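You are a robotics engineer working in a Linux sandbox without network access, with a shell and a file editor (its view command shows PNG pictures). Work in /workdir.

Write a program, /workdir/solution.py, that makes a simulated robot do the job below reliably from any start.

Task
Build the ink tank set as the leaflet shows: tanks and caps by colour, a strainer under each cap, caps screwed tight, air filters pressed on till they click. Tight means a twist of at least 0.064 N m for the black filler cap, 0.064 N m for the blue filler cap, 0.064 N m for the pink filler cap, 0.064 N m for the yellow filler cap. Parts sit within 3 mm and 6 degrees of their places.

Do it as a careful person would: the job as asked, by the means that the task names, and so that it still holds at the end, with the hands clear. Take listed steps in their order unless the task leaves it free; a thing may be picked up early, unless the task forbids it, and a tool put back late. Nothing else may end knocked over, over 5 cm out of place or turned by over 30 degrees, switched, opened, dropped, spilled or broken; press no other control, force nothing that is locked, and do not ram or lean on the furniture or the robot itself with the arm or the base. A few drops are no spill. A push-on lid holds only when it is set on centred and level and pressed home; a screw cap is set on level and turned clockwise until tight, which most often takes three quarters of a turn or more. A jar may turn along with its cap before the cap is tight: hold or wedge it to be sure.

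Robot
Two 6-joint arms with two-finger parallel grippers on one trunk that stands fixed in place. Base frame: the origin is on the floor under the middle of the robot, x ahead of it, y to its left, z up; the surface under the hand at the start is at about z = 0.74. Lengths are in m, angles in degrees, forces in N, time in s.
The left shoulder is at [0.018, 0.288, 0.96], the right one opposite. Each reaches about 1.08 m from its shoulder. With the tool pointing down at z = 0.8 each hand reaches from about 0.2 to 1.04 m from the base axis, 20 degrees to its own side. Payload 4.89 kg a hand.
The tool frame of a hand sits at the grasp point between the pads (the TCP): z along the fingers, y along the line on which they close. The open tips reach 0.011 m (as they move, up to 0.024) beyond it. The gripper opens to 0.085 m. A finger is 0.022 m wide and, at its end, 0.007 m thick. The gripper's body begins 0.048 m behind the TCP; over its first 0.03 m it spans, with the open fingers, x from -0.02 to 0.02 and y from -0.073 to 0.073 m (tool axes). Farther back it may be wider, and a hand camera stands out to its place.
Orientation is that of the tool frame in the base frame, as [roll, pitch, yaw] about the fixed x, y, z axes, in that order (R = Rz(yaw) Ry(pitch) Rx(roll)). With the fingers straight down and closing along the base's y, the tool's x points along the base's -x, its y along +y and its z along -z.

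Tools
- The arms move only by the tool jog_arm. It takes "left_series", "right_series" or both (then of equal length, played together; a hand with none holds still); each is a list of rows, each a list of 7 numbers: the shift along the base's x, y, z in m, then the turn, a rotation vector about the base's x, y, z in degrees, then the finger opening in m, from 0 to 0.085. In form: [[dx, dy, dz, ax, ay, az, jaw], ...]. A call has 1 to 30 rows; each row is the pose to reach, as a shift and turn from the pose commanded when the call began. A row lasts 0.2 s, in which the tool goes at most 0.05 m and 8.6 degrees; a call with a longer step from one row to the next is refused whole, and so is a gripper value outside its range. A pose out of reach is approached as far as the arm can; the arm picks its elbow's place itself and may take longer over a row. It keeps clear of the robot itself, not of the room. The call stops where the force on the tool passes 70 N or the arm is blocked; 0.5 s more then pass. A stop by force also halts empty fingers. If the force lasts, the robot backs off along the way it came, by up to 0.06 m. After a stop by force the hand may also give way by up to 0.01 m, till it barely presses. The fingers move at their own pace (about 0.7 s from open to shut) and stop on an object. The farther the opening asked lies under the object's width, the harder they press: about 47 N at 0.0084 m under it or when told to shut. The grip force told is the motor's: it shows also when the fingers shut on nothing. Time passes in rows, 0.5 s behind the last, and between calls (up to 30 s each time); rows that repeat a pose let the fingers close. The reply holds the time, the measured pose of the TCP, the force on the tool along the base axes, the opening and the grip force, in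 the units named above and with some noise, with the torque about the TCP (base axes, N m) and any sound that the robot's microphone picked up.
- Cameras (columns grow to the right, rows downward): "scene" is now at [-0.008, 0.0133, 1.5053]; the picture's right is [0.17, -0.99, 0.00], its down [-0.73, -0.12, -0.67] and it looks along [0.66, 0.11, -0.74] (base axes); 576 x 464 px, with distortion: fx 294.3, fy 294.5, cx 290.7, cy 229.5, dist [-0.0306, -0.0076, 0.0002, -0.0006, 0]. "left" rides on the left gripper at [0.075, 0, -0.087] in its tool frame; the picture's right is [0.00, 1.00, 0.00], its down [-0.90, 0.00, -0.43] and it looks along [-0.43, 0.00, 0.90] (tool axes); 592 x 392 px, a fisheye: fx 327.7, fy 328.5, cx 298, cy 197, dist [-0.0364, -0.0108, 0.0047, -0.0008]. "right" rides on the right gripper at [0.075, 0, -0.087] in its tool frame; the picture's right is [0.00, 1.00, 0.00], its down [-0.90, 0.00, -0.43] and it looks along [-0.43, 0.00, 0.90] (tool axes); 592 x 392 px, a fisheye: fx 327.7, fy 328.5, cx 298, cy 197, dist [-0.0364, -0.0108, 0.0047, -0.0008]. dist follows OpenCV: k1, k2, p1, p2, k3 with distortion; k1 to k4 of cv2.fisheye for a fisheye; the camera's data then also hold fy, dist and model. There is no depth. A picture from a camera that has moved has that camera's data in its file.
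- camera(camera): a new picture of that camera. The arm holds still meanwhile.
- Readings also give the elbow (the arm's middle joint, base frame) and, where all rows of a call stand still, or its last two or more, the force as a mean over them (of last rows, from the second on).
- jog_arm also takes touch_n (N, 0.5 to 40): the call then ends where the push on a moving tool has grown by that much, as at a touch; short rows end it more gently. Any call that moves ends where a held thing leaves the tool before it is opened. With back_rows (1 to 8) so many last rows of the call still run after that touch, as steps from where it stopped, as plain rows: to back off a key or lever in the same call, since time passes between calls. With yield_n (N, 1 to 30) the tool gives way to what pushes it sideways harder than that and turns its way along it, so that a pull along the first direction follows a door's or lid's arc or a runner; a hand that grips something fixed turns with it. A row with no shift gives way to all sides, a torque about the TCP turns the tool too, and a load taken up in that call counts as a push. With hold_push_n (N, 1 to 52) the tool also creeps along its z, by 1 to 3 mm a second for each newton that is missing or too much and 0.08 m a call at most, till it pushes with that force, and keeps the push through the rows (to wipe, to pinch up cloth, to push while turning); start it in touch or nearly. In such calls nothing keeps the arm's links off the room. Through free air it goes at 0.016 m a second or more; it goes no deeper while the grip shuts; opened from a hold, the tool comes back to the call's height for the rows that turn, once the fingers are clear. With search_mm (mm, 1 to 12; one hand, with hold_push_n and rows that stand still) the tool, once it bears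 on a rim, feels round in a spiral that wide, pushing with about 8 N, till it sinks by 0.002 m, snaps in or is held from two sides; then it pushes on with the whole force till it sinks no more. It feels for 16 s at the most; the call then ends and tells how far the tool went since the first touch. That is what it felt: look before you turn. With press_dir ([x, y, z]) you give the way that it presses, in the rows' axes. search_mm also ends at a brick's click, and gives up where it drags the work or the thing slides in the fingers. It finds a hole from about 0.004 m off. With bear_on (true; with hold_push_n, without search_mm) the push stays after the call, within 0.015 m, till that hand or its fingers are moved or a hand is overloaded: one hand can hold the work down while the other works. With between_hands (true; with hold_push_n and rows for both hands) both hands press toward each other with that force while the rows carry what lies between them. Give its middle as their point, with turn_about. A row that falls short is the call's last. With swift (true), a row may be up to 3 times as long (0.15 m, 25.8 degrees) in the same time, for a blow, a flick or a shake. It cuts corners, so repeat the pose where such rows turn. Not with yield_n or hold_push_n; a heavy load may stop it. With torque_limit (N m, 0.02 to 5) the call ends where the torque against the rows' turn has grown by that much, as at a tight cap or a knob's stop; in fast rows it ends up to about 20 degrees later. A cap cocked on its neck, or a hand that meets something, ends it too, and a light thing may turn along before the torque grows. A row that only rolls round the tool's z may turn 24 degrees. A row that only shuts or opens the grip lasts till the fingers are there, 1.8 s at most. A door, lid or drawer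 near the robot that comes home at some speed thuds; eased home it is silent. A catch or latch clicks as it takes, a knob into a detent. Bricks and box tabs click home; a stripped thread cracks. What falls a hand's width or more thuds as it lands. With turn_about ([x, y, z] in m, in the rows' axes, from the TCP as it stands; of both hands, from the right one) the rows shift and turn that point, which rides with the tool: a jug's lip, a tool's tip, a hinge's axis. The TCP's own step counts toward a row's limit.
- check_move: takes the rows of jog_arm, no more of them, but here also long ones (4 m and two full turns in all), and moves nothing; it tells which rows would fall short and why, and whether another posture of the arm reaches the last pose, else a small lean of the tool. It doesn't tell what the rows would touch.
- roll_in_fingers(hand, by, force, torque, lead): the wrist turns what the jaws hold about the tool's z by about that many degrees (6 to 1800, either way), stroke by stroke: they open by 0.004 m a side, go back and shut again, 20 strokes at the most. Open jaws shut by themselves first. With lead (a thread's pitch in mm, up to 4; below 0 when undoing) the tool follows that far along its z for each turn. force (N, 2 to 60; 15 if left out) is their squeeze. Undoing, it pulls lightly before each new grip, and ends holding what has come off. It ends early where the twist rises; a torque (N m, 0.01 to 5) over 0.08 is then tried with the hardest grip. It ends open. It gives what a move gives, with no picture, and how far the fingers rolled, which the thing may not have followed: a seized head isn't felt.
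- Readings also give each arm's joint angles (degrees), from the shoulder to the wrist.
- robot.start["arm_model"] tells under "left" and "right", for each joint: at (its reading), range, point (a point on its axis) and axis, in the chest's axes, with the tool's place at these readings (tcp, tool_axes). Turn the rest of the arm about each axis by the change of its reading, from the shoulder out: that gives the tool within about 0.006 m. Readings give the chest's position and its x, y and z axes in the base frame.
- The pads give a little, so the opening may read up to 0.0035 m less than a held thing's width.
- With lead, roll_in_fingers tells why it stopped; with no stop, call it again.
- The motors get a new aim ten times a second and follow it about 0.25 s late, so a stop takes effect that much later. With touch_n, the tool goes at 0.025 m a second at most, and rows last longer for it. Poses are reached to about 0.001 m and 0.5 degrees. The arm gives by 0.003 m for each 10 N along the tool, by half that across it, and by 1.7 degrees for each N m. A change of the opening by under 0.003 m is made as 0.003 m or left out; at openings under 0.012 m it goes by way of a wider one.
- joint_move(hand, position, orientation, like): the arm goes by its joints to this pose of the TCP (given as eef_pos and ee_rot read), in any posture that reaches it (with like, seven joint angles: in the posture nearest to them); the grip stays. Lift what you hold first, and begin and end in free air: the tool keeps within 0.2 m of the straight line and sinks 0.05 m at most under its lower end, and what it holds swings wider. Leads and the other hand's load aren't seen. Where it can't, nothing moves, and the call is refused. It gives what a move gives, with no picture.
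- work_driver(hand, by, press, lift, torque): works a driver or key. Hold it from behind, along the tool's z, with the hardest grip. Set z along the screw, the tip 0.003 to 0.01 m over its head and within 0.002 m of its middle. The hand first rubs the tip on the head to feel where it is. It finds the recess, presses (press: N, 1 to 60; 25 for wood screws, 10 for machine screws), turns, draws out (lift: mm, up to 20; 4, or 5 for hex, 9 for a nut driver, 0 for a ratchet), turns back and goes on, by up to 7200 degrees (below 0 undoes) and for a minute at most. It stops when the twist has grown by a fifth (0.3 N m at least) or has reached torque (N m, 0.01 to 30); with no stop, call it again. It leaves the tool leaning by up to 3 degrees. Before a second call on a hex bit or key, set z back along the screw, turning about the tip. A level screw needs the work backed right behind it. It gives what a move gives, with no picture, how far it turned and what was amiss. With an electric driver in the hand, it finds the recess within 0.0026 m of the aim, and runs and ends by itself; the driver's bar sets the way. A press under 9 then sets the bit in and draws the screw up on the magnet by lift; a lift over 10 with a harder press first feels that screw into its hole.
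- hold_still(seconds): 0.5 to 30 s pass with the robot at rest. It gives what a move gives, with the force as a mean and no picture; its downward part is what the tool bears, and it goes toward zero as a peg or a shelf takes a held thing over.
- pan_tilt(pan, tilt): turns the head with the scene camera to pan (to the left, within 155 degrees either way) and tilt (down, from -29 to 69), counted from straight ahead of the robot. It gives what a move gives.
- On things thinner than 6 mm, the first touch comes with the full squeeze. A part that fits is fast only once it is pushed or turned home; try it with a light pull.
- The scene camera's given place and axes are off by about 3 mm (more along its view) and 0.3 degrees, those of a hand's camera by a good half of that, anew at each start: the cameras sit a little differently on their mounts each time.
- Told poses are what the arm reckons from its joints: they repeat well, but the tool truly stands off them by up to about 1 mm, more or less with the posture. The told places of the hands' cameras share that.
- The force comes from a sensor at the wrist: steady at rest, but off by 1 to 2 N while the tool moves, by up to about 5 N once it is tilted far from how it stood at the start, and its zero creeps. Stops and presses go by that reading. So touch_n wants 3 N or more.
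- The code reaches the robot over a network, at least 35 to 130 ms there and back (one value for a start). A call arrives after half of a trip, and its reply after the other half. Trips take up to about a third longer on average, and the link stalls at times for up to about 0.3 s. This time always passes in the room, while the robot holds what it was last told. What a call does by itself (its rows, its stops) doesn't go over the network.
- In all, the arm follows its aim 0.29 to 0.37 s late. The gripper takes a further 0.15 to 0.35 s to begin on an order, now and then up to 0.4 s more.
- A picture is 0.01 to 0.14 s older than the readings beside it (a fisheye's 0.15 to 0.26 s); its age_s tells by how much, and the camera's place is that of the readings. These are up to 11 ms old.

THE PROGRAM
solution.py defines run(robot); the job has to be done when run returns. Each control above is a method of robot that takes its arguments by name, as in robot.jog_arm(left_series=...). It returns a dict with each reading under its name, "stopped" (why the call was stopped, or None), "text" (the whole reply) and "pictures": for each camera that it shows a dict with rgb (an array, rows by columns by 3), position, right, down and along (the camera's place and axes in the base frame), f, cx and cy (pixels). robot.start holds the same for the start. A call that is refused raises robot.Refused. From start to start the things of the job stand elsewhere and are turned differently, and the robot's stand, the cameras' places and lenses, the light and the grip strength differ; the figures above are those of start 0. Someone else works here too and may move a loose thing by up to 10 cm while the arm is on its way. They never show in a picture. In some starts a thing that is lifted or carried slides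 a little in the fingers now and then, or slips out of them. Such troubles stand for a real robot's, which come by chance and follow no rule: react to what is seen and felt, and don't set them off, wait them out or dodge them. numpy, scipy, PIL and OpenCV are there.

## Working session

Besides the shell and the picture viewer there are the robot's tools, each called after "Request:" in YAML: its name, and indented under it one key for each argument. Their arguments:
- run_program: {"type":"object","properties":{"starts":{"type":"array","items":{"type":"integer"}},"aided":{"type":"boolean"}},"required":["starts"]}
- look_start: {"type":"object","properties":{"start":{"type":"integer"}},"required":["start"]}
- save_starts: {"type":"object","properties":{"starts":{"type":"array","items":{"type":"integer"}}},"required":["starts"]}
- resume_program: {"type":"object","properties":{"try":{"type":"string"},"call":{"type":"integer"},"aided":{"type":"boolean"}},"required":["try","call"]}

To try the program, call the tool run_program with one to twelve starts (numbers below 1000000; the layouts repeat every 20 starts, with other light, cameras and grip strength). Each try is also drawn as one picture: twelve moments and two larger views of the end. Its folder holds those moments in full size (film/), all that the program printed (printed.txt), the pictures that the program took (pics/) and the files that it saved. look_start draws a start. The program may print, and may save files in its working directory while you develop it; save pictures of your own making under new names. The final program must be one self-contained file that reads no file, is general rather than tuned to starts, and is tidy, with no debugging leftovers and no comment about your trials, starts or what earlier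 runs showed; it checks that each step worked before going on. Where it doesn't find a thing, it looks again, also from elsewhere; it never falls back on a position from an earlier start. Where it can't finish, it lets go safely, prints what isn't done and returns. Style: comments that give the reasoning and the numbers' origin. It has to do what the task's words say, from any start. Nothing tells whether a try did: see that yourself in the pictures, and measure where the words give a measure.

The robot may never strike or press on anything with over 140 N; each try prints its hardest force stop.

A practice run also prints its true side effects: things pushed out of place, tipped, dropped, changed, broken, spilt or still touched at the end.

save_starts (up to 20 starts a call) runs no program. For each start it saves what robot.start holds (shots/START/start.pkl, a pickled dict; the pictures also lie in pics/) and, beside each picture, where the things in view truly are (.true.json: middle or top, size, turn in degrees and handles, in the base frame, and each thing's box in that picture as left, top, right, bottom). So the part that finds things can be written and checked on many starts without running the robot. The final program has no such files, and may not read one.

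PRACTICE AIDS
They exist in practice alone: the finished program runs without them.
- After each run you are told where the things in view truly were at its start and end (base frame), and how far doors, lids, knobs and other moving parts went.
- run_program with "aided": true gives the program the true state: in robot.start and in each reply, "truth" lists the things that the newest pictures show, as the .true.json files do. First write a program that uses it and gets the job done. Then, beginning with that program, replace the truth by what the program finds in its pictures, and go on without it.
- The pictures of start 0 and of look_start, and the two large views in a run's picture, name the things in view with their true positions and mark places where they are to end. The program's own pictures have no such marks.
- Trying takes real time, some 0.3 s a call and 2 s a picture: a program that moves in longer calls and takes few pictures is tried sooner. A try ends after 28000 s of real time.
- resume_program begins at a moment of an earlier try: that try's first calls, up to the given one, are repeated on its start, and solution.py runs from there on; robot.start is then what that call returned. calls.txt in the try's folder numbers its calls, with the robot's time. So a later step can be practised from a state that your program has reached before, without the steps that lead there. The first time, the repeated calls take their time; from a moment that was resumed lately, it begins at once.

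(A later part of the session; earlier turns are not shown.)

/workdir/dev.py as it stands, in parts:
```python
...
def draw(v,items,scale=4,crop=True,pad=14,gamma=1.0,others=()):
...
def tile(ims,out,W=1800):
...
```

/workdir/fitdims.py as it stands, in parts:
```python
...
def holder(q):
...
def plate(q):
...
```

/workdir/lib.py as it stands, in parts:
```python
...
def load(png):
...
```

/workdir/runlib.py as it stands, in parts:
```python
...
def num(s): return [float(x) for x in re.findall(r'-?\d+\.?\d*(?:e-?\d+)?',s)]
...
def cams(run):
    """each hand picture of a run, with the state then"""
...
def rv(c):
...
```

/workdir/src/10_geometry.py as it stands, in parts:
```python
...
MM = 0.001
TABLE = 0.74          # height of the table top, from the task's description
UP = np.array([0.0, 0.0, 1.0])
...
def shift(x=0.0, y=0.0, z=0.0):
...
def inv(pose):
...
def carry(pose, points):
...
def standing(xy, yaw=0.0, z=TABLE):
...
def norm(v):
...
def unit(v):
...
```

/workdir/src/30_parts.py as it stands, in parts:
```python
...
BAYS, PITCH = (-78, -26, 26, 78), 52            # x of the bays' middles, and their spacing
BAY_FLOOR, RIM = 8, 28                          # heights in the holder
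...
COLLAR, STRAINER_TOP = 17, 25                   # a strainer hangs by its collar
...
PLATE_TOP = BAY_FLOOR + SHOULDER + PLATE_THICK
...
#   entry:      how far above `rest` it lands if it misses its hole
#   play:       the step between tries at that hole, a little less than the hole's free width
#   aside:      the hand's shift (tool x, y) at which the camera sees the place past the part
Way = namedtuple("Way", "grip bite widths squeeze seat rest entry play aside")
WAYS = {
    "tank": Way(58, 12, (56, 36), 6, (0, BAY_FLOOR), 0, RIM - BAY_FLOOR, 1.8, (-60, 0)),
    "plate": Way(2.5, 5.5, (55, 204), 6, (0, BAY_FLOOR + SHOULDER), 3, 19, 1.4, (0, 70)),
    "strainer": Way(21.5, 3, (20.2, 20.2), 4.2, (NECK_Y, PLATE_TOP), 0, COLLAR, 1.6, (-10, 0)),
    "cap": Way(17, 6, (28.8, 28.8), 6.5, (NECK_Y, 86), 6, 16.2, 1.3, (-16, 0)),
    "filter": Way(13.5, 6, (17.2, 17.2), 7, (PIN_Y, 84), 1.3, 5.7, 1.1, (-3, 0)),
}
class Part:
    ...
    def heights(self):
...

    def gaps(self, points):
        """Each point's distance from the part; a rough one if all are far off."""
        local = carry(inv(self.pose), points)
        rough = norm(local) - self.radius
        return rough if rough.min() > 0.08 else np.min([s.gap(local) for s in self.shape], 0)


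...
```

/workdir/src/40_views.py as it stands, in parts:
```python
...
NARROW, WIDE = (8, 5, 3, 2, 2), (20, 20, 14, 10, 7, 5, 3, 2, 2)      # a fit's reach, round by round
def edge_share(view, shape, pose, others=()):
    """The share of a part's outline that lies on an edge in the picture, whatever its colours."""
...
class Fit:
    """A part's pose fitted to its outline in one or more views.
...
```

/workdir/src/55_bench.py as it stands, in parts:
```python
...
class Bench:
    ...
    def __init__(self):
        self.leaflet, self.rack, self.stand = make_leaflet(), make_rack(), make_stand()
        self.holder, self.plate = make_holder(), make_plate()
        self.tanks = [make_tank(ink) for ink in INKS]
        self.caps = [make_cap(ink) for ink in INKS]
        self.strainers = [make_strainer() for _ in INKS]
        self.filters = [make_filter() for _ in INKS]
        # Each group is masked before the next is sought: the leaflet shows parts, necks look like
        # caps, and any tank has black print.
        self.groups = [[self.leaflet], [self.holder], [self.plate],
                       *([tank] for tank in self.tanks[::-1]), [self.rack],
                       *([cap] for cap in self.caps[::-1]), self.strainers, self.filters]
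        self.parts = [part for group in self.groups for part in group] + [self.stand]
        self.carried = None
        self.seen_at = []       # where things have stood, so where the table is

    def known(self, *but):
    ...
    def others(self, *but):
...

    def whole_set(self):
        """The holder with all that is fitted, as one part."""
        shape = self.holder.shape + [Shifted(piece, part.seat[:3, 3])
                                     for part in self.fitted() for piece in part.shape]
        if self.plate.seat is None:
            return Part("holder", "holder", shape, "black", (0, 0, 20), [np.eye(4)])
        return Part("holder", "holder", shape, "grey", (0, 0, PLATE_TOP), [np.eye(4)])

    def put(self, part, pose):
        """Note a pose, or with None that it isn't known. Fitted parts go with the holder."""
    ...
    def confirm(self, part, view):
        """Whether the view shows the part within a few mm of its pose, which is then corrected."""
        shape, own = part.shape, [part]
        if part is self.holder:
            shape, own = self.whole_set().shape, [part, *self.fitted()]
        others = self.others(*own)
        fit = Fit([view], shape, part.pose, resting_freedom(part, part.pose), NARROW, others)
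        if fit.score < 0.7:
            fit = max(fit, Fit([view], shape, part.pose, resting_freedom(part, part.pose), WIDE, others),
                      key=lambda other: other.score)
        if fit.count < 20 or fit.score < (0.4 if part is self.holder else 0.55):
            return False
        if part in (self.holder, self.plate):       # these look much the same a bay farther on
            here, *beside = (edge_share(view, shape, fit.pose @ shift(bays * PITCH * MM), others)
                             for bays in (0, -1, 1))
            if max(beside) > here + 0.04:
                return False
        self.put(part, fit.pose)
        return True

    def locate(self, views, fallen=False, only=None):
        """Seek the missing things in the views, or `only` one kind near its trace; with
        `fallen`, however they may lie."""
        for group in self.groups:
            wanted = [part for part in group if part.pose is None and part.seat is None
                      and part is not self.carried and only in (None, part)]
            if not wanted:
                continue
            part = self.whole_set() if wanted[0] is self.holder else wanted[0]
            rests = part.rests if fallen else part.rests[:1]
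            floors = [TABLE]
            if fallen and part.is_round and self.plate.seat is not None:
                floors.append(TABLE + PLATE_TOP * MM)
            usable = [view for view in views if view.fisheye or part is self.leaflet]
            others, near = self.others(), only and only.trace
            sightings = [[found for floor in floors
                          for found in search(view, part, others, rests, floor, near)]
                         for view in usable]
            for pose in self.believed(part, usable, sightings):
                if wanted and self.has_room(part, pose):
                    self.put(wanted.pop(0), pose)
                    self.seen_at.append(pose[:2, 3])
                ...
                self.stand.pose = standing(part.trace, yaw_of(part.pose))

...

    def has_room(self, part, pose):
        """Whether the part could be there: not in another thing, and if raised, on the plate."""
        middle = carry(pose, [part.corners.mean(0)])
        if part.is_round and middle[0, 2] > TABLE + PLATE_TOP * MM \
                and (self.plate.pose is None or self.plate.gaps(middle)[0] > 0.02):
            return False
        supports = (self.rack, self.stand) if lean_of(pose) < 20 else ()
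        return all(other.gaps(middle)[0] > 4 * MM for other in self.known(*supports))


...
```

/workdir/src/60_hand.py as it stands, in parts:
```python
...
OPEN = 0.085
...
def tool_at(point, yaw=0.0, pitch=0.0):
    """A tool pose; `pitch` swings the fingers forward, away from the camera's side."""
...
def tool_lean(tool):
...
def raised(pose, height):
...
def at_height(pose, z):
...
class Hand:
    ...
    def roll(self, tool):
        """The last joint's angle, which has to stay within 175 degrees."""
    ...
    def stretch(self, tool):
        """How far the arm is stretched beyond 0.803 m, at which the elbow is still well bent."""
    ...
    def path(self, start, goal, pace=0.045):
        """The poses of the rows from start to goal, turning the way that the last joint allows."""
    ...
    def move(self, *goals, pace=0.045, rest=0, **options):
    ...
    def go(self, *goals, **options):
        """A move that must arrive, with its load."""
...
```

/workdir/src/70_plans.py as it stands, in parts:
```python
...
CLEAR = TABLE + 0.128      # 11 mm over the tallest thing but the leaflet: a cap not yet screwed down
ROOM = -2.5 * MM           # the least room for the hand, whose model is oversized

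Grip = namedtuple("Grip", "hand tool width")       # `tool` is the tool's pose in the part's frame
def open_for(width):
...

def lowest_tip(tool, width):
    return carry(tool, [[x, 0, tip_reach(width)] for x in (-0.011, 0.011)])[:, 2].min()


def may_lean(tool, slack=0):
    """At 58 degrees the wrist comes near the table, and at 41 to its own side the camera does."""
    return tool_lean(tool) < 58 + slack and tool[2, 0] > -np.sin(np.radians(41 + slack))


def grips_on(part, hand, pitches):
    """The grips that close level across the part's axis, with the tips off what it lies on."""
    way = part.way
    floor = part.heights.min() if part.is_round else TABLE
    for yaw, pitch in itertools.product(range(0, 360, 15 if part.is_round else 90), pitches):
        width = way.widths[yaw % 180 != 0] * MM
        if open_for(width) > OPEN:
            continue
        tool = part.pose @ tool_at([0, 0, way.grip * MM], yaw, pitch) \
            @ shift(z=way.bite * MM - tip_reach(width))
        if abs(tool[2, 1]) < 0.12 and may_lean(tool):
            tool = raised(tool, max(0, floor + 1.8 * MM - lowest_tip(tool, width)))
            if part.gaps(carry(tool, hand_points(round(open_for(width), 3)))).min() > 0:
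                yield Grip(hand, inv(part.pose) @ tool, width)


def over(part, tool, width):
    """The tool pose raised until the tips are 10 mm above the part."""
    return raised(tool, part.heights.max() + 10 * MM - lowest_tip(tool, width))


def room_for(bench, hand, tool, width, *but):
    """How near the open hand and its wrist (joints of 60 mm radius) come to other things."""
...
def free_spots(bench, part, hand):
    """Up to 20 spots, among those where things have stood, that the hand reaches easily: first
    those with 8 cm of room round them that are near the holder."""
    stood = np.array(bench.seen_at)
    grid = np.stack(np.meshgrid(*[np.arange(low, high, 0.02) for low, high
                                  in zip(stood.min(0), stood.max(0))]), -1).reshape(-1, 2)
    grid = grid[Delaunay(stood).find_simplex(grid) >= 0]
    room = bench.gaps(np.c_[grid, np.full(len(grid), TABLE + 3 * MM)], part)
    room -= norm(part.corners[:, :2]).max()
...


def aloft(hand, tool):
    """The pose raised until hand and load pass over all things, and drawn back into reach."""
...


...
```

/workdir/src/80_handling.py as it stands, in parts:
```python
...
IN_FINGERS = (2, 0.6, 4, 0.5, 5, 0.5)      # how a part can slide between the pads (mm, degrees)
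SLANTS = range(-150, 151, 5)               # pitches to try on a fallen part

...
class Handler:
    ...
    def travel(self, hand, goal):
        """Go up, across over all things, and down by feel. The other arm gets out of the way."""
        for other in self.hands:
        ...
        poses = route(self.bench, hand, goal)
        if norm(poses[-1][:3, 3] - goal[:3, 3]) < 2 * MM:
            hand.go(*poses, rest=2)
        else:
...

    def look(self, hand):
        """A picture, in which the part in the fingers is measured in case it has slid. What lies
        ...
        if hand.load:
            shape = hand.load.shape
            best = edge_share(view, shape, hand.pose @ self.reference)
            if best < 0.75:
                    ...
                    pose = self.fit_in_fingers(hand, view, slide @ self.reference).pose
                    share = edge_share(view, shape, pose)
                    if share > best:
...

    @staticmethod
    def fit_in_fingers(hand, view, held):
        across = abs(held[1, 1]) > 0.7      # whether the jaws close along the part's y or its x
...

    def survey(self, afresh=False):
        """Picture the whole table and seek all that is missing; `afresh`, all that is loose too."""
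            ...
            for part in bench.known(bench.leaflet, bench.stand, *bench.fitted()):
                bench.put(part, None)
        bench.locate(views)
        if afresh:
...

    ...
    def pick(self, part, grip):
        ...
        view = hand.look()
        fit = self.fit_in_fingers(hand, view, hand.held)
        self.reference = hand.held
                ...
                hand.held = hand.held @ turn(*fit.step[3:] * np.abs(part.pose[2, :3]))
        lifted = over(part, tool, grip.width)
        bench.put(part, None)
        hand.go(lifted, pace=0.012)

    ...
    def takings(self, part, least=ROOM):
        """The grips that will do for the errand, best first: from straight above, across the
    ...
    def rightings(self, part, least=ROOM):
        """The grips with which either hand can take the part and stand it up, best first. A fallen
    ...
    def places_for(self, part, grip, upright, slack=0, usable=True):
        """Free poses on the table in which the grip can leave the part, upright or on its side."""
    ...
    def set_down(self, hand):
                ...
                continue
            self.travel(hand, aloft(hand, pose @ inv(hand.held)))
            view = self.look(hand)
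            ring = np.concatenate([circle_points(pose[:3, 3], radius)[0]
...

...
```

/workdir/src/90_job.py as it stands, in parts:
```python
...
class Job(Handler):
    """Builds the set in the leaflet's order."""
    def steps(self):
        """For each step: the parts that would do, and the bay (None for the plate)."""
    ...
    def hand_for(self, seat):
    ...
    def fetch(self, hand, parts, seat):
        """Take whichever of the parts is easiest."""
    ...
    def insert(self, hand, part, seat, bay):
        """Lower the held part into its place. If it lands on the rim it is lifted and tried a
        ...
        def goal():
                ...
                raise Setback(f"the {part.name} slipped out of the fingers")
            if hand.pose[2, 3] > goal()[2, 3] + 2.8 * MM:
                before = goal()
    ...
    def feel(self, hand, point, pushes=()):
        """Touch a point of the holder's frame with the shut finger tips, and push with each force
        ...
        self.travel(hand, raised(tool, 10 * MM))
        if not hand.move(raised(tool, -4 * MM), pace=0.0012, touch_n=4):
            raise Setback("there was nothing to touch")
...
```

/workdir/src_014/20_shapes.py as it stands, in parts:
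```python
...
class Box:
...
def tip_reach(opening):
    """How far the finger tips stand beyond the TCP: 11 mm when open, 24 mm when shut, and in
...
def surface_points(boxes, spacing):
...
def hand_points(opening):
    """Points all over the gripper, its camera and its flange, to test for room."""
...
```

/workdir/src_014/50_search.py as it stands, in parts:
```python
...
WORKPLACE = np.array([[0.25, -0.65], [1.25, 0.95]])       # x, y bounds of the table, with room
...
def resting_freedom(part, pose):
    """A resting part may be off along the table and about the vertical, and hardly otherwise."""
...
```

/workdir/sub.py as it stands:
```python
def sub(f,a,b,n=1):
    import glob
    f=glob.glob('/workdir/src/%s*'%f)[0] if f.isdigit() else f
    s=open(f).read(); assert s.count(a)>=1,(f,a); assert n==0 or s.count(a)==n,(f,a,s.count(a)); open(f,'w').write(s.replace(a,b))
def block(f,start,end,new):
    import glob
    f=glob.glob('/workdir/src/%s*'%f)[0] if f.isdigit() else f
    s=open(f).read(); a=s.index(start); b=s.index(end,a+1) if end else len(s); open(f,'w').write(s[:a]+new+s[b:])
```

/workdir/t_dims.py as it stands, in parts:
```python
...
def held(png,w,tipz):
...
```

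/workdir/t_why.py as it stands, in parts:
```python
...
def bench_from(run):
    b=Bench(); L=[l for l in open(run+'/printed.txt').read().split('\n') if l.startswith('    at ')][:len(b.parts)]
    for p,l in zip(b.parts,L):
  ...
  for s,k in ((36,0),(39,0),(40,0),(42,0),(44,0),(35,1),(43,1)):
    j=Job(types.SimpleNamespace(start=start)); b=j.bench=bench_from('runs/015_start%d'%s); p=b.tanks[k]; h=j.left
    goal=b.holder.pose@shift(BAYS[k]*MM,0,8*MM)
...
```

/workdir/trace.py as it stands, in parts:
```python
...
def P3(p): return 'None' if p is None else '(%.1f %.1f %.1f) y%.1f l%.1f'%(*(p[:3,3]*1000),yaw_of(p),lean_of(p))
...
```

```bash
cd /workdir; cp -r src src_015; cat > /tmp/e.py <<'E'
import sys; sys.path.insert(0,'/workdir')
from sub import *
# seating slack per kind
sub('30','''#   play:       the step''','''#   slack:      how far above `rest` it may stop and still be in its hole
#   play:       the step''')
sub('30','"grip bite widths squeeze seat rest entry play aside"','"grip bite widths squeeze seat rest entry slack play aside"')
sub('30','0, RIM - BAY_FLOOR, 1.8,','0, RIM - BAY_FLOOR, 8, 1.8,')
sub('30','3, 19, 1.4,','3, 19, 2.8, 1.4,')
sub('30','0, COLLAR, 1.6,','0, COLLAR, 7, 1.6,')
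sub('30','6, 16.2, 1.3,','6, 16.2, 5, 1.3,')
sub('30','1.3, 5.7, 1.1,','1.3, 5.7, 2.8, 1.1,')
sub('90','goal()[2, 3] + 2.8 * MM','goal()[2, 3] + way.slack * MM',2)
sub('90','if not hand.move(raised(tool, -4 * MM), pace=0.0012, touch_n=4):','if not hand.move(raised(tool, -7 * MM), pace=0.0012, touch_n=4):')
sub('30','''    def gaps(self, points):
        """Each point's distance from the part;''','''    @functools.cached_property
    def hull(self):
        """Points all over the box that holds the part."""
        return surface_points([Box(*zip(self.corners.min(0) / MM, self.corners.max(0) / MM), None)],
                              10 * MM)

    def gaps(self, points):
        """Each point's distance from the part;''')

# grips
block('70','def lowest_tip','def may_lean','''def lowest_tip(tool, width):
    """The height of the lowest corner of the finger tips, which are 22 mm by 7 mm."""
    corners = itertools.product((-0.011, 0.011), (-width / 2 - 0.007, width / 2 + 0.007),
                                [tip_reach(width)])
    return carry(tool, list(corners))[:, 2].min()


''')
block('70','def grips_on','def over','''def grips_on(part, hand, pitches):
    """The grips that close across the part's axis, with the tips off what it lies on. They close
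    level on a round part, and follow the faces of one that may be propped on something. A fallen
    tank can also be taken higher up, over what lies beside it."""
    way = part.way
    floor = part.heights.min() if part.is_round else TABLE
    yaws, askew = (range(0, 360, 15), 0.12) if part.is_round else (range(0, 360, 90), 0.5)
    lifts = (0,) if part.is_round or part.upright else (0, 7 * MM, 14 * MM)
    for lift, yaw, pitch in itertools.product(lifts, yaws, pitches):
        width = way.widths[yaw % 180 != 0] * MM
        tool = part.pose @ tool_at([0, 0, way.grip * MM], yaw, pitch) \\
            @ shift(z=way.bite * MM - tip_reach(width))
        if open_for(width) <= OPEN and abs(tool[2, 1]) < askew and may_lean(tool):
            tool = raised(tool, max(lift, floor + 1.8 * MM - lowest_tip(tool, width)))
            if part.gaps(carry(tool, hand_points(round(open_for(width), 3)))).min() > ROOM:
                yield Grip(hand, inv(part.pose) @ tool, width)


''')
sub('70','''ROOM = -2.5''','''LOW = TABLE + 0.035        # over any small part, even one that isn't where it was last seen
ROOM = -2.5''')
sub('70','''    stood = np.array(bench.seen_at)
    grid = np.stack(np.meshgrid(*[np.arange(low, high, 0.02) for low, high
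                                  in zip(stood.min(0), stood.max(0))]), -1).reshape(-1, 2)
    grid = grid[Delaunay(stood).find_simplex(grid) >= 0]
''','''    grid = np.stack(np.meshgrid(*[np.arange(*ends, 0.02) for ends in WORKPLACE.T]), -1).reshape(-1, 2)
    grid = grid[bench.over_table(grid)]
''')
sub('70','''"""Up to 20 spots, among those where things have stood, that the hand reaches easily: first
    those with 8 cm of room round them that are near the holder."""''','''"""Up to 20 spots on the table that the hand reaches easily: first those with 8 cm of room
    round them that are near the holder."""''')
sub('55','''    def whole_set(self):''','''    def over_table(self, spots):
        """Which spots (x, y) are surely over the table: those among where things have stood."""
        if len(self.seen_at) < 4:
            return np.zeros(len(spots), bool)
        return Delaunay(self.seen_at).find_simplex(spots) >= 0

    def whole_set(self):''')
sub('55','''self.seen_at = []       # where things have stood, so where the table is''','''self.seen_at = []''')
block('70','def aloft',None,'''def aloft(hand, tool, level=CLEAR):
    """The pose raised until finger tips and load are above the level, and drawn back into reach."""
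    low = lowest_tip(tool, hand.jaw)
    if hand.load:
        low = min(low, carry(tool @ hand.held, hand.load.corners)[:, 2].min())
    tool = raised(tool, max(0, level - low))
    while hand.stretch(tool) > 0:
        tool = shift(*unit((hand.base - tool[:3, 3])[:2]) * 3 * MM) @ tool
    return tool


def skimming(bench, hand, poses):
    """The poses raised just enough for hand and load to pass 15 mm from all things. They rise a
    step early and don't sink again. While a tall thing is missing they pass over everything."""
    tall = [part for part in (bench.holder, *bench.tanks) if part is not hand.load]
    level, levels = LOW if all(part.pose is not None for part in tall) else CLEAR, []
    for pose in poses:
        while level < CLEAR:
            tool = aloft(hand, pose, level)
            if bench.gaps(carry(tool @ hand.held, hand.load.hull)).min() > 15 * MM \\
                    and room_for(bench, hand, tool, hand.jaw) > 15 * MM:
                break
            level = min(level + 12 * MM, CLEAR)
        levels.append(level)
    return [aloft(hand, pose, level) for pose, level in zip(poses, levels[1:] + levels[-1:])]


def route(bench, hand, goal):
    """The poses from above the hand to the goal's vertical. The leaflet is too tall to pass over,
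    so the way may have to be drawn toward the robot. A load goes the way on which it stays lowest
    and over the table, since what falls from a hand's height bounces far."""
    def off_leaflet(tool):
        points = carry(tool, hand_points(OPEN)[::5])
        if hand.load:
            points = np.r_[points, carry(tool @ hand.held, hand.load.corners)]
        return 1.0 if bench.leaflet.pose is None else bench.leaflet.gaps(points).min()

    start, end, pace = aloft(hand, hand.aim), aloft(hand, goal), 0.045
    wanted = min(0.04, off_leaflet(start), off_leaflet(end)) - 5 * MM
    asides = [np.array([-back, 0, 0]) for back in (0, 0.04, 0.08, 0.12, 0.18, 0.24)]
    if hand.load:
        start, end, pace = hand.aim, at_height(goal, hand.aim[2, 3]), 0.03
        across = unit(np.cross(UP, end[:3, 3] - start[:3, 3]))
        asides += [across * width for width in (-0.12, -0.06, 0.06, 0.12)]
    ways = []
    for aside in asides:
        stops = [start, shift(*aside) @ start, shift(*aside) @ end, end] if aside.any() else [start, end]
        poses = [start] + [pose for a, b in zip(stops, stops[1:]) for pose in hand.path(a, b, pace)]
        poses = skimming(bench, hand, poses) if hand.load else [aloft(hand, pose) for pose in poses]
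        too_near = max(0, wanted - min(map(off_leaflet, poses)))
        places = np.array([pose[:3, 3] for pose in poses])
        # Each step counts as much as 4 cm of height, and one off the table as much as 20 cm.
        cost = (0.04 + places[:, 2] - start[2, 3] + 0.2 * ~bench.over_table(places[:, :2])).sum()
        ways.append(((too_near, cost), poses))
        if not too_near and (not hand.load or np.ptp(places[:, 2]) < MM):
            break
    return min(ways, key=lambda way: way[0])[1]
''')
sub('80','''        """Go up, across over all things, and down by feel. The other arm gets out of the way."""''','''        """Go up, across, and down by feel. The other arm gets out of the way."""''')
sub('80','''        if norm(poses[-1][:3, 3] - goal[:3, 3]) < 2 * MM:
            hand.go(*poses, rest=2)''','''        if poses[-1][2, 3] < goal[2, 3] + 2 * MM:
            hand.go(*poses, goal, rest=1)''')
sub('80','''        lifted = over(part, tool, grip.width)
        bench.put(part, None)
        hand.go(lifted, pace=0.012)''','''        bench.put(part, None)
        hand.go(raised(tool, 20 * MM), pace=0.012)''')
sub('80','''            self.travel(hand, aloft(hand, pose @ inv(hand.held)))
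            view = self.look(hand)''','''            beside = raised(pose @ inv(hand.held) @ shift(-30 * MM), 55 * MM)
            self.travel(hand, skimming(self.bench, hand, [beside])[0])
            view = self.look(hand)''')

# the part in the fingers
sub('80','''            shape = hand.load.shape
            best = edge_share(view, shape, hand.pose @ self.reference)''','''            shape, others = hand.load.shape, self.bench.others()
            best = edge_share(view, shape, hand.pose @ self.reference, others)''')
sub('80','share = edge_share(view, shape, pose)','share = edge_share(view, shape, pose, others)')
block('80','    @staticmethod\n    def fit_in_fingers','    def survey','''    def fit_in_fingers(self, hand, view, held, freedom=IN_FINGERS):
        across = abs(held[1, 1]) > 0.7      # whether the jaws close along the part's y or its x
        freedom = np.array(freedom)[[0, 1, 2, 3, 4, 5] if across else [1, 0, 2, 4, 3, 5]]
        return Fit([view], hand.load.shape, hand.pose @ held, freedom, (12, 8, 5, 3, 2, 2),
                   self.bench.others(hand.load))

''')
sub('80','fit = self.fit_in_fingers(hand, view, hand.held)','fit = self.fit_in_fingers(hand, view, hand.held, AS_SEEN)')
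sub('80','''SLANTS = ''','''AS_SEEN = (2, 2, 4, 0.5, 5, 0.5)           # the same with the error of the camera's mounting
SLANTS = ''')

# propped and raised parts
block('55','        fit = Fit([view], shape, part.pose, resting_freedom(part, part.pose), NARROW','        if fit.count < 20','''        resting = resting_freedom(part, part.pose)
        fit = Fit([view], shape, part.pose, resting, NARROW, others)
        if fit.score < 0.7:
            fit = max(fit, Fit([view], shape, part.pose, resting, WIDE, others), key=lambda f: f.score)
        if fit.score < 0.7 and part.kind in ("tank", "plate"):      # it may be propped on something
            free = Fit([view], shape, part.pose, (8, 8, 8, 12, 12, 12), WIDE + NARROW, others)
            if free.score > max(0.65, fit.score + 0.15) \\
                    and carry(free.pose, part.corners)[:, 2].min() > TABLE - 5 * MM:
                fit = free
''')
sub('55','''            if fallen and part.is_round and self.plate.seat is not None:
                floors.append(TABLE + PLATE_TOP * MM)''','''            if fallen and part.way and self.holder.pose is not None:        # or on top of the set
                floors.append(TABLE + (RIM if self.plate.seat is None else PLATE_TOP) * MM)''')
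block('55','    def has_room','        supports =','''    def has_room(self, part, pose):
        """Whether the part could be there: not in another thing, and if raised, over the holder."""
        middle = carry(pose, [part.corners.mean(0)])
        if carry(pose, part.corners)[:, 2].min() > TABLE + (RIM - 5) * MM and (
                self.holder.pose is None
                or self.holder.gaps(np.array([[*middle[0, :2], TABLE + RIM * MM]]))[0] > 3 * MM):
            return False
''')
E
python3 /tmp/e.py; export OMP_NUM_THREADS=1 OPENBLAS_NUM_THREADS=1; python3 t_why.py; cat > /tmp/a.py <<'E'
import sys; sys.path.insert(0,'/workdir')
from t_why import *
run='runs/015_start41'; cs=cams(run); b=bench_from(run); p=b.tanks[2]
L=open(run+'/printed.txt').read().split('\n')
for k in (0,1): b.tanks[k].seat=shift(BAYS[k]*MM,0,8*MM)
b.put(b.holder,standing((.5849,.1287),108.1))
ims=[]
for c in cs:
    if c['n']>100 and 'pick' in c['who']:
        l=[l for l in L[:c['line']] if l.startswith('    at pink tank (')][-1]; x=num(l)
        # the search's pose: redo it
        b.put(p,None); p.trace=np.array(x[:3])*MM
        prev=[d for d in cs if d['n']<c['n'] and 'find' in d['who']][-1]
        b.locate([rv(prev)],True,p)
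        if p.pose is None: print('not found'); continue
        print(c['n'],P3(p.pose),end=' -> '); v=rv(c); ok=b.confirm(p,v); print(ok,P3(p.pose),p.pose[2,:3],carry(p.pose,[0,0,.046]),p.heights.min())
        ims.append(draw(v,[(p.shape,p.pose)],scale=2))
tile(ims[:4],'v/a.png')
E
python3 /tmp/a.py
```

```text
36 (512.9 401.4 740.0) yaw -26.00 lean 0.00
   yaw -0 pick roll -41 room 67 | goal roll 12 room 47
   yaw 90 pick roll 49 room 29 | goal roll 102 room 49
   yaw 180 pick roll 139 room 49 | goal roll -168 room -inf
   yaw -90 pick roll -131 room 29 | goal roll -78 room 49
39 (513.8 441.9 740.0) yaw -130.20 lean 0.00
   yaw 0 pick roll -150 room 46 | goal roll -102 room 79
   yaw 90 pick roll -60 room 5 | goal roll -12 room 69
   yaw 180 pick roll 30 room 46 | goal roll 78 room 79
   yaw -90 pick roll 120 room 5 | goal roll 168 room -inf
40 (629.6 549.1 740.0) yaw 96.50 lean 0.00
   yaw -0 pick roll 71 room 46 | goal roll -79 room 77
   yaw 90 pick roll 161 room 37 | goal roll 11 room 61
   yaw 180 pick roll -109 room 69 | goal roll 101 room 101
   yaw -90 pick roll -19 room 37 | goal roll -169 room -inf
42 (545.1 521.9 740.0) yaw 175.70 lean 0.00
   yaw -0 pick roll 148 room 11 | goal roll -161 room 85
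   yaw 90 pick roll -122 room 51 | goal roll -71 room 91
   yaw 180 pick roll -32 room 11 | goal roll 19 room 90
   yaw -90 pick roll 58 room 49 | goal roll 109 room 91
44 (659.7 588.9 740.0) yaw 138.30 lean 0.00
   yaw 0 pick roll 110 room 62 | goal roll -13 room 5
   yaw 90 pick roll -160 room 46 | goal roll 77 room 8
   yaw 180 pick roll -70 room 62 | goal roll 167 room 5
   yaw -90 pick roll 20 room 46 | goal roll -103 room 8
35 (627.9 324.7 740.0) yaw 99.30 lean 0.00
   yaw 0 pick roll 95 room 42 | goal roll -161 room 119
   yaw 90 pick roll -175 room -inf | goal roll -71 room 135
   yaw 180 pick roll -85 room 42 | goal roll 19 room 119
   yaw -90 pick roll 5 room 20 | goal roll 109 room 135
43 (660.5 391.9 740.0) yaw 97.10 lean 0.00
   yaw 0 pick roll 87 room 25 | goal roll 62 room 82
   yaw 90 pick roll 177 room -inf | goal roll 152 room 87
   yaw 180 pick roll -93 room 25 | goal roll -118 room 82
   yaw -90 pick roll -3 room 38 | goal roll -28 room 87
103 (596.0 296.7 758.0) yaw 142.04 lean 90.03 -> True (585.5 278.5 766.6) yaw 86.18 lean 89.45 [-0.95  0.31  0.01] [0.63 0.28 0.77] 0.7408503602078604
110 (586.9 270.4 758.0) yaw 147.67 lean 90.02 -> True (585.2 278.6 766.8) yaw 86.16 lean 89.50 [-0.95  0.31  0.01] [0.63 0.28 0.77] 0.7410789890698537
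117 (587.3 271.1 758.0) yaw 154.15 lean 90.02 -> True (585.6 278.7 766.9) yaw 86.52 lean 89.61 [-0.95  0.32  0.01] [0.63 0.28 0.77] 0.741058062286367
124 (586.7 271.1 758.0) yaw -173.98 lean 90.02 -> True (585.2 278.5 766.8) yaw 86.29 lean 89.52 [-0.95  0.31  0.01] [0.63 0.28 0.77] 0.7410637036001253
131 (586.6 271.5 758.0) yaw -142.48 lean 90.01 -> True (585.4 278.6 766.6) yaw 86.16 lean 89.51 [-0.95  0.31  0.01] [0.63 0.28 0.77] 0.740886685519209
138 (586.7 271.3 758.0) yaw 142.10 lean 90.01 -> True (585.4 278.6 767.0) yaw 86.39 lean 89.58 [-0.95  0.31  0.01] [0.63 0.28 0.77] 0.7413306738458497
145 (586.3 271.7 758.0) yaw -152.41 lean 90.01 -> True (585.4 278.7 766.7) yaw 86.01 lean 89.45 [-0.95  0.32  0.01] [0.63 0.28 0.77] 0.7409006091945132
```

View /workdir/v/a.png

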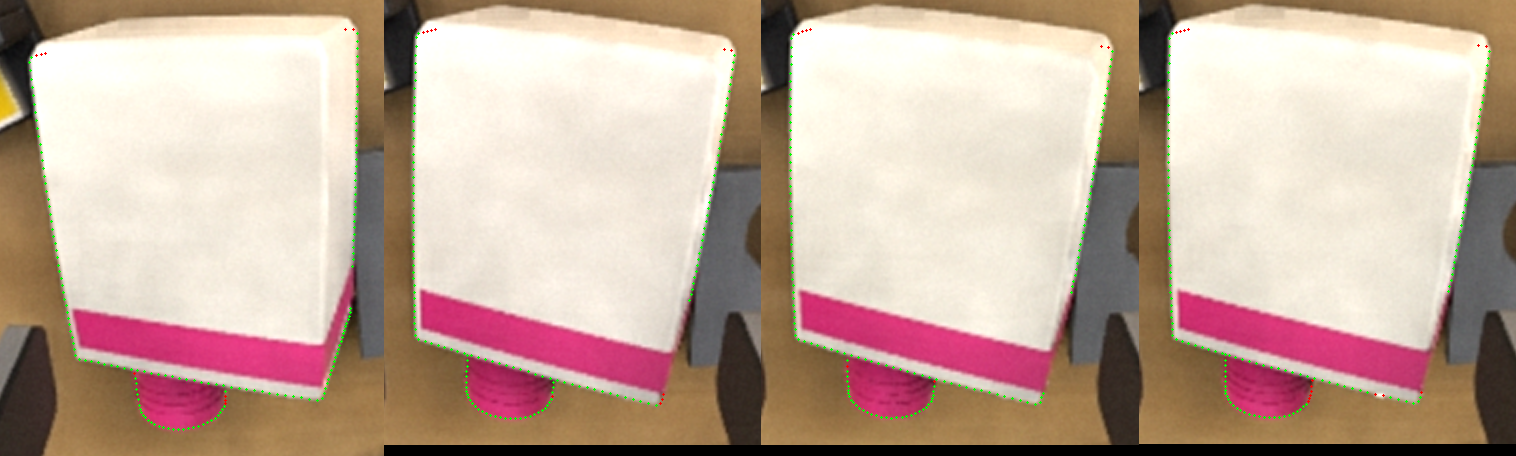

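```bash
cd /workdir; export OMP_NUM_THREADS=1 OPENBLAS_NUM_THREADS=1; cat > t_route.py <<'E'
from t_why import *
import time
T=[]
for s in map(int,sys.argv[1:]):
    j=Job(types.SimpleNamespace(start=start)); b=j.bench=bench_from('runs/015_start%d'%s); out=[]
    for parts,bay in j.steps():
        p=[q for q in parts if q.seat is None][0]; seat=shift((0 if bay is None else BAYS[bay])*MM,*np.array(p.way.seat)*MM)
        h=j.hand_for(seat); j.errand=h,b.holder.pose@seat
        g=j.takings(p) if p.pose is not None else []
        if g:
            g=g[0]; h.jaw=g.width-.006; h.aim=raised(p.pose@g.tool,.02); h.load=p; h.held=inv(g.tool); p.pose=None
            goal=aloft(h,b.holder.pose@seat@g.tool); t=time.process_time(); R=route(b,h,goal); T.append(time.process_time()-t)
            z=[carry(r@h.held,p.corners)[:,2].min()*1000-740 for r in R]
            if p.kind in('tank','plate') or bay==0: out.append('%s[%d/%d] '%(p.kind[:3],len(R),norm(goal[:2,3]-h.aim[:2,3])/.03+2)+' '.join('%dx%d'%(k,len(list(v))) for k,v in itertools.groupby(np.round(z))))
            h.load=None
        elif p.kind in('tank','plate'): out.append('RELOC')
        p.seat=seat; b.put(b.holder,b.holder.pose)
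    print(s,' | '.join(out))
print(np.mean(T),np.max(T))
E
python3 t_route.py 34 35 36 37 38 39 40 41 42 43 44 45; cat > /tmp/a.py <<'E'
import sys; sys.path.insert(0,'/workdir')
from t_why import *
run='runs/015_start41'; cs=cams(run); j=Job(types.SimpleNamespace(start=start)); b=j.bench=bench_from(run); p=b.tanks[2]
for k in (0,1): b.tanks[k].seat=shift(BAYS[k]*MM,0,8*MM)
b.put(b.holder,standing((.5849,.1287),108.1))
b.put(p,None); p.trace=np.array([.586,.271,.758]); b.locate([rv([c for c in cs if c['n']==107][0])],True,p); b.confirm(p,rv([c for c in cs if c['n']==110][0]))
j.errand=j.left,b.holder.pose@shift(BAYS[2]*MM,0,8*MM)
import time; t=time.time(); G=j.rightings(p); print(len(G),time.time()-t)
for g in G[:5]:
    t=p.pose@g.tool; print(g.hand.name,tool_lean(t),tool_lean(g.tool),room_for(b,g.hand,t,g.width,p),g.tool[:3,3]*1000, next(j.places_for(p,g,True),None) is not None)
E
python3 /tmp/a.py
```

```text
34 tan[13/13] 83x1 119x12 | tan[17/9] 35x4 47x3 59x1 71x2 83x2 95x2 107x3 | tan[15/15] 35x4 83x1 95x1 107x9 | tan[8/8] 35x3 47x5 | pla[29/12] 39x14 99x1 123x14 | str[24/8] 35x12 47x7 83x2 119x3 | cap[28/8] 35x3 47x21 95x1 128x3 | fil[20/6] 35x11 59x1 95x2 107x1 119x1 128x4
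35 tan[20/14] 83x1 107x5 119x12 128x2 | tan[13/8] 35x4 47x1 59x1 71x1 83x1 95x2 107x1 119x2 | tan[13/13] 35x7 47x1 71x1 95x4 | tan[10/10] 35x6 95x4 | pla[13/12] 51x5 123x1 132x7 | str[25/12] 35x17 71x1 107x3 119x4 | cap[25/17] 35x3 47x1 59x2 71x3 83x1 95x1 107x1 119x1 128x12
36 tan[9/9] 35x5 47x4 | tan[13/6] 35x5 47x5 83x3 | tan[23/16] 35x6 95x1 107x16 | tan[13/10] 35x6 47x1 59x1 71x1 95x2 107x2 | pla[13/11] 39x1 51x1 63x1 75x1 87x2 99x1 111x2 123x4 | str[14/14] 35x9 71x1 83x1 119x3 | cap[12/12] 35x1 47x7 83x1 128x3 | fil[8/8] 35x2 71x1 95x1 128x4
37 tan[27/13] 35x1 59x1 95x2 107x17 119x3 128x3 | tan[16/7] 47x2 59x2 71x2 83x3 95x3 107x4 | tan[13/13] 35x4 71x1 83x8 | tan[25/6] 35x10 47x15 | pla[18/11] 39x8 111x1 132x9 | str[22/15] 35x11 47x6 107x2 119x3 | cap[22/14] 35x2 47x4 59x1 71x2 83x3 95x1 107x1 119x1 128x7 | fil[22/9] 35x16 95x2 119x1 128x3
38 tan[14/14] 35x1 47x5 107x8 | tan[13/7] 47x13 | tan[18/18] 35x2 83x1 107x15 | tan[20/14] 35x4 47x16 | pla[12/12] 39x6 87x1 111x1 123x4 | str[10/10] 35x1 107x1 119x2 128x6 | cap[7/7] 35x2 59x1 107x1 128x3 | fil[7/7] 35x1 71x1 95x1 128x4
39 tan[8/8] 47x8 | tan[15/6] 35x5 47x10 | tan[19/14] 35x3 47x1 59x1 71x1 83x1 95x1 107x2 119x2 128x7 | tan[9/9] 35x4 107x1 119x4 | pla[10/10] 39x1 123x9 | str[20/10] 35x10 47x1 59x4 71x1 107x1 119x3 | cap[17/17] 35x3 59x1 71x2 83x3 119x1 128x7 | fil[22/18] 35x2 47x9 59x1 119x8 128x2
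40 tan[24/12] 35x4 83x1 95x1 107x18 | tan[23/10] 35x10 47x1 83x1 119x11 | tan[20/18] 35x8 83x1 95x4 119x7 | tan[14/11] 35x2 47x1 95x1 119x10 | pla[12/12] 51x5 99x1 111x1 123x5 | str[16/16] 35x6 47x1 107x1 119x8 | cap[18/9] 35x1 47x13 71x1 128x3 | fil[12/8] 35x3 47x1 95x2 107x1 119x1 128x4
41 tan[19/15] 35x4 47x15 | tan[11/8] 35x3 47x1 71x1 83x1 95x1 107x2 119x2 | tan[16/15] 35x7 47x9 | RELOC | pla[22/11] 39x4 51x1 99x5 111x1 123x11 | str[15/7] 35x5 47x1 59x1 83x2 107x1 119x5 | cap[15/13] 35x3 47x1 59x1 71x1 83x1 95x1 107x1 119x1 128x5 | fil[21/10] 35x8 47x2 59x1 71x2 83x3 95x1 107x1 128x3
42 tan[20/14] 35x13 47x7 | tan[24/11] 35x8 47x1 59x2 71x1 83x2 95x2 107x3 119x5 | tan[20/20] 35x7 95x1 107x12 | tan[32/11] 35x21 47x11 | pla[11/11] 39x4 51x1 123x6 | str[25/12] 35x18 95x1 107x2 119x4 | cap[25/9] 35x10 47x4 59x1 107x3 119x2 128x5 | fil[23/5] 35x10 47x1 59x1 95x2 107x2 119x3 128x4
43 tan[14/14] 35x1 47x1 107x1 119x11 | tan[10/10] 35x5 47x5 | tan[16/16] 35x4 83x1 107x11 | tan[17/9] 35x9 47x4 59x2 71x2 | pla[41/10] 39x35 87x1 111x1 123x1 132x3 | str[11/11] 35x5 47x2 83x1 119x1 128x2 | cap[8/5] 47x1 95x1 107x1 119x1 128x4
44 tan[27/14] 35x10 95x1 107x16 | tan[6/6] 95x1 107x1 119x4 | tan[24/14] 59x1 71x1 83x2 95x1 107x2 119x4 128x13 | tan[21/12] 35x17 47x4 | pla[12/10] 39x4 87x1 99x1 111x1 123x5 | str[13/13] 35x8 71x1 107x1 119x3 | cap[14/14] 35x2 47x1 59x6 71x1 95x1 128x3 | fil[11/11] 35x4 71x1 83x1 119x1 128x4
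45 tan[18/11] 47x1 83x1 107x16 | tan[9/9] 35x2 47x2 119x5 | tan[19/15] 35x8 47x1 59x1 95x1 119x4 128x4 | tan[19/13] 35x5 47x1 95x1 119x6 128x6 | pla[11/11] 39x3 51x1 99x1 111x1 123x5 | fil[13/13] 35x5 59x1 83x1 119x1 128x5
1.3600686387613634 2.655986537000004
0 0.3512098789215088/workdir/src/20_shapes.py:164: RuntimeWarning: invalid value encountered in sqrt
  return min(24.0, np.sqrt(57.0 ** 2 - (opening / MM / 2 - 5.0) ** 2) - 32.0) * MM
```

```bash
cd /workdir; export OMP_NUM_THREADS=1 OPENBLAS_NUM_THREADS=1; cat > /tmp/e.py <<'E'
import sys; sys.path.insert(0,'/workdir')
from sub import *
sub('70','''        width = way.widths[yaw % 180 != 0] * MM
''','''        width = way.widths[yaw % 180 != 0] * MM
        if open_for(width) > OPEN:
            continue
''')
sub('70','if open_for(width) <= OPEN and abs(','if abs(')
E
python3 /tmp/e.py; cat >> /tmp/a.py <<'E'
for h in j.hands:
  for g in grips_on(p,h,range(-150,151,10)):
    t=p.pose@g.tool; pts=carry(t,hand_points(round(open_for(g.width),3)))
    if h is j.left: print(h.name,'%.0f %.0f'%(tool_lean(t),tool_lean(g.tool)),may_lean(g.tool),'roll %.0f'%h.roll(t),(g.tool[:3,3]*1000).round(),{o.name[:6]:round(o.gaps(pts).min()*1000,1) for o in b.known(p) if o.gaps(pts).min()<.003})
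E
python3 /tmp/a.py | awk 'NR%2==1' | head -50
```

```text
0 0.3371090888977051
left 43 50 False roll 4 [-7.  0. 63.] {}
left 26 70 False roll 5 [-8.  0. 61.] {}
left 18 90 False roll 6 [-8.  0. 58.] {}
left 27 110 False roll 7 [-8. -0. 55.] {}
left 35 120 False roll -173 [-8.  0. 54.] {}
left 21 100 False roll -173 [-8.  0. 57.] {}
left 21 80 False roll -174 [-8. -0. 59.] {}
left 34 60 False roll -175 [-8.  0. 62.] {'leafle': np.float64(2.8)}
left 52 40 True roll 3 [-12.   2.  64.] {}
left 34 60 False roll 5 [-14.   2.  62.] {}
left 21 80 False roll 6 [-15.   2.  59.] {}
left 21 100 False roll 7 [-15.   2.  57.] {}
left 35 120 False roll 7 [-14.   2.  54.] {}
left 44 130 False roll -174 [-13.   2.  53.] {'holder': np.float64(2.5)}
left 27 110 False roll -173 [-14.   2.  55.] {}
left 18 90 False roll -174 [-15.   2.  58.] {}
left 26 70 False roll -175 [-14.   2.  61.] {}
left 43 50 True roll -176 [-13.   2.  63.] {'leafle': np.float64(-1.3)}
left 43 50 False roll 4 [-20.   4.  63.] {}
left 26 70 False roll 5 [-21.   4.  61.] {}
left 18 90 False roll 6 [-21.   4.  58.] {}
left 27 110 False roll 7 [-21.   4.  55.] {}
left 44 130 False roll 6 [-20.   4.  53.] {}
left 44 130 False roll -174 [-20.   4.  53.] {}
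left 27 110 False roll -173 [-21.   4.  55.] {}
left 18 90 False roll -174 [-21.   4.  58.] {}
left 26 70 False roll -175 [-21.   4.  61.] {}
left 43 50 True roll -176 [-20.   4.  63.] {'leafle': np.float64(-1.7)}
```

```bash
cd /workdir; export OMP_NUM_THREADS=1 OPENBLAS_NUM_THREADS=1; sed -i '/^for h in j.hands:/,$d' /tmp/a.py; cat >> /tmp/a.py <<'E'
def pick(part,grip):
    t=part.pose@grip.tool; j.g=grip; print('pick',grip.hand.name,'lean',tool_lean(t),tool_lean(grip.tool),grip.tool[:3,3]*1000,'room',room_for(b,grip.hand,t,grip.width,part))
def set_down(hand):
    pose=next(itertools.chain(*[j.places_for(p,j.g,u,4) for u in (True,False)])); b.put(p,pose); print('down',P3(pose))
j.pick=pick; j.set_down=set_down; t=time.time()
j.fetch(j.left,[p],shift(BAYS[2]*MM,0,8*MM)); print(time.time()-t)
E
python3 /tmp/a.py
cat > /tmp/e.py <<'E'
import sys; sys.path.insert(0,'/workdir')
from sub import *
block('70','''    start, end, pace = aloft(hand, hand.aim)''',None,'''    start, end, pace = aloft(hand, hand.aim), aloft(hand, goal), 0.045
    wanted = min(0.04, off_leaflet(start), off_leaflet(end)) - 5 * MM
    if hand.load:
        start, end, pace = hand.aim, at_height(goal, hand.aim[2, 3]), 0.03
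    detours = [[]] + [[shift(-back) @ start, shift(-back) @ end] for back in (0.04, 0.08, 0.12, 0.18, 0.24)]
    if hand.load:
        detours += [[shift(step * np.cos(angle), step * np.sin(angle)) @ start]
                    for step in (0.08, 0.16) for angle in np.radians(range(0, 360, 30))]
    ways = []
    for detour in detours:
        stops = [start, *detour, end]
        poses = [start] + [pose for a, b in zip(stops, stops[1:]) for pose in hand.path(a, b, pace)]
        poses = skimming(bench, hand, poses) if hand.load else [aloft(hand, pose) for pose in poses]
        too_near = max(0, wanted - min(map(off_leaflet, poses)))
        places = np.array([pose[:3, 3] for pose in poses])
        # Each step counts as much as 4 cm of height, and one off the table as much as 20 cm.
        cost = (0.04 + places[:, 2] - start[2, 3] + 0.2 * ~bench.over_table(places[:, :2])).sum()
        ways.append(((too_near, cost), poses))
        if not too_near and (not hand.load or np.ptp(places[:, 2]) < MM):
            break
    return min(ways, key=lambda way: way[0])[1]
''')
E
python3 /tmp/e.py; sed -i "s/if p.kind in('tank','plate') or bay==0: out/if p.kind in('tank','plate'): out/" t_route.py; python3 t_route.py 34 35 36 37 38 39 40 41 42 43 44 45
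```

```text
0 0.33849382400512695
pick left lean 18.315899987113795 89.99999999999999 [-8.15  0.   58.  ] room 0.010842729422676615
down (430.0 130.0 758.0) yaw -111.65 lean 90.00
pick right lean 35.0 54.999999999999986 [-6.68  0.   62.68] room 0.0130963904001273
down (430.0 130.0 740.0) yaw -135.50 lean 0.00
pick left lean 0.0 0.0 [ 0.    0.   66.15] room 0.01669411614873774
4.646190881729126
Still running in the background as job /tmp/bash_jobs.1000/3896f2e79869 (pid 5352).
```

```bash
cd /workdir; cat /tmp/bash_jobs.1000/3896f2e79869/stdout | tail -12; kill -- -$(cat /tmp/bash_jobs.1000/3896f2e79869/pid); export OMP_NUM_THREADS=1 OPENBLAS_NUM_THREADS=1; timeout 100 python3 -m cProfile -s cumtime t_route.py 34 | head -40 | cut -c1-260
```

```text
35 tan[20/14] 83x1 107x5 119x12 128x2 | tan[16/8] 35x9 47x1 59x6 | tan[13/13] 35x7 47x1 71x1 95x4 | tan[10/10] 35x6 95x4 | pla[16/12] 39x9 87x1 123x1 132x5
36 tan[9/9] 35x5 47x4 | tan[13/6] 35x5 47x5 83x3 | tan[23/16] 35x6 95x1 107x16 | tan[16/10] 35x10 47x6 | pla[16/11] 39x8 51x1 63x1 99x1 111x1 123x4
37 tan[30/13] 35x8 83x1 95x1 107x12 119x4 128x4 | tan[16/7] 47x2 59x2 71x2 83x3 95x3 107x4 | tan[14/13] 35x8 47x1 59x1 71x2 83x2 | tan[25/6] 35x10 47x15 | pla[18/11] 39x8 111x1 132x9
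38 tan[14/14] 35x1 47x5 107x8 | tan[12/7] 47x12 | tan[18/18] 35x2 83x1 107x15 | tan[14/14] 35x2 47x8 107x4 | pla[12/12] 39x6 87x1 111x1 123x4
39 tan[8/8] 47x8 | tan[15/6] 35x5 47x10 | tan[19/14] 35x3 47x1 59x1 71x1 83x1 95x1 107x2 119x2 128x7 | tan[9/9] 35x4 107x1 119x4 | pla[11/10] 63x1 87x1 111x3 123x6
40 tan[24/12] 35x4 83x1 95x1 107x18 | tan[23/10] 35x10 47x1 83x1 119x11 | tan[20/18] 35x8 83x1 95x4 119x7 | tan[17/11] 35x7 47x1 107x3 119x6 | pla[12/12] 51x5 63x1 111x2 123x4
41 tan[15/15] 35x6 47x9 | tan[11/8] 35x3 47x1 71x1 83x1 95x1 107x2 119x2 | tan[16/15] 35x7 47x9 | RELOC | pla[25/11] 39x10 51x1 75x1 111x1 123x12
42 tan[15/14] 35x11 47x4 | tan[24/11] 35x8 47x1 59x2 71x1 83x2 95x2 107x3 119x5 | tan[21/20] 35x8 47x1 95x12 | tan[32/11] 35x21 47x11 | pla[11/11] 39x4 51x1 123x6
43 tan[14/14] 35x1 47x1 107x1 119x11 | tan[10/10] 35x5 47x5 | tan[17/16] 35x7 47x10 | tan[17/9] 35x9 47x4 59x2 71x2 | pla[41/10] 39x35 87x1 111x1 123x1 132x3
44 tan[33/14] 35x3 47x25 59x5 | tan[12/6] 35x1 47x11 | tan[27/14] 47x24 83x3 | tan[13/12] 35x6 47x1 107x1 119x5 | pla[15/10] 39x9 87x1 111x1 123x4
45 tan[21/11] 35x2 47x12 59x1 71x1 83x2 95x1 107x2 | tan[9/9] 35x2 47x2 119x5 | tan[19/15] 35x8 47x1 59x1 95x1 119x4 128x4 | tan[19/13] 35x5 47x1 95x1 119x6 128x6 | pla[11/11] 39x3 51x1 99x1 111x1 123x5
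3.832257087500002 7.490498197000022
34 tan[14/13] 47x1 83x1 95x1 107x7 119x4 | tan[17/9] 35x4 47x3 59x1 71x2 83x2 95x2 107x3 | tan[16/15] 35x6 83x10 | tan[8/8] 35x3 47x5 | pla[29/12] 39x14 99x1 123x14
5.5622375255714305 7.642348092000006
         38448407 function calls (38432082 primitive calls) in 80.932 seconds

   Ordered by: cumulative time

   ncalls  tottime  percall  cumtime  percall filename:lineno(function)
    408/1    0.004    0.000   80.933   80.933 {built-in method builtins.exec}
        1    0.005    0.005   80.933   80.933 t_route.py:1(<module>)
       14    0.023    0.002   78.886    5.635 70_plans.py:118(route)
      420    0.108    0.000   76.808    0.183 70_plans.py:102(skimming)
    33031    1.136    0.000   71.517    0.002 55_bench.py:33(gaps)
   655705    2.029    0.000   70.709    0.000 30_parts.py:65(gaps)
    10693    0.155    0.000   59.174    0.006 70_plans.py:53(room_for)
  3463943   35.117    0.000   35.117    0.000 {method 'reduce' of 'numpy.ufunc' objects}
  1337191    1.043    0.000   27.050    0.000 10_geometry.py:68(norm)
   204517    2.986    0.000   26.974    0.000 20_shapes.py:72(gap)
   383342    2.378    0.000   25.899    0.000 20_shapes.py:30(outside)
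  1337191    7.668    0.000   25.849    0.000 _linalg.py:2623(norm)
   178825    2.824    0.000   16.281    0.000 20_shapes.py:43(gap)
   383672    0.174    0.000   14.964    0.000 {method 'max' of 'numpy.ndarray' objects}
   384092    0.104    0.000   14.791    0.000 _methods.py:41(_amax)
   855329    6.404    0.000    6.645    0.000 10_geometry.py:38(carry)
    48500    0.595    0.000    4.450    0.000 60_hand.py:90(wrist)
   656001    2.927    0.000    4.388    0.000 10_geometry.py:31(inv)
    37826    0.075    0.000    3.893    0.000 60_hand.py:98(stretch)
    21860    0.160    0.000    3.538    0.000 70_plans.py:91(aloft)
   383342    0.196    0.000    2.733    0.000 {method 'mean' of 'numpy.ndarray' objects}
   383343    1.027    0.000    2.536    0.000 _methods.py:117(_mean)
    48692    0.789    0.000    2.483    0.000 numeric.py:1556(cross)
   186598    0.188    0.000    1.913    0.000 fromnumeric.py:3190(min)
   186599    0.359    0.000    1.726    0.000 fromnumeric.py:69(_wrapreduction)
   718338    1.162    0.000    1.596    0.000 _twodim_base_impl.py:176(eye)
   754432    0.322    0.000    1.547    0.000 {method 'min' of 'numpy.ndarray' objects}
   146076    0.424    0.000    1.541    0.000 numeric.py:1482(moveaxis)
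       16    0.001    0.000    1.453    0.091 80_handling.py:186(takings)
    10967    0.033    0.000    1.399    0.000 60_hand.py:102(reaches)
   453026    0.321    0.000    1.353    0.000 20_shapes.py:131(gap)
       57    0.003    0.000    1.311    0.023 __init__.py:1(<module>)
       16    0.003    0.000    1.250    0.078 70_plans.py:62(ranked_grips)bash: kill: (-5352) - No such process
```

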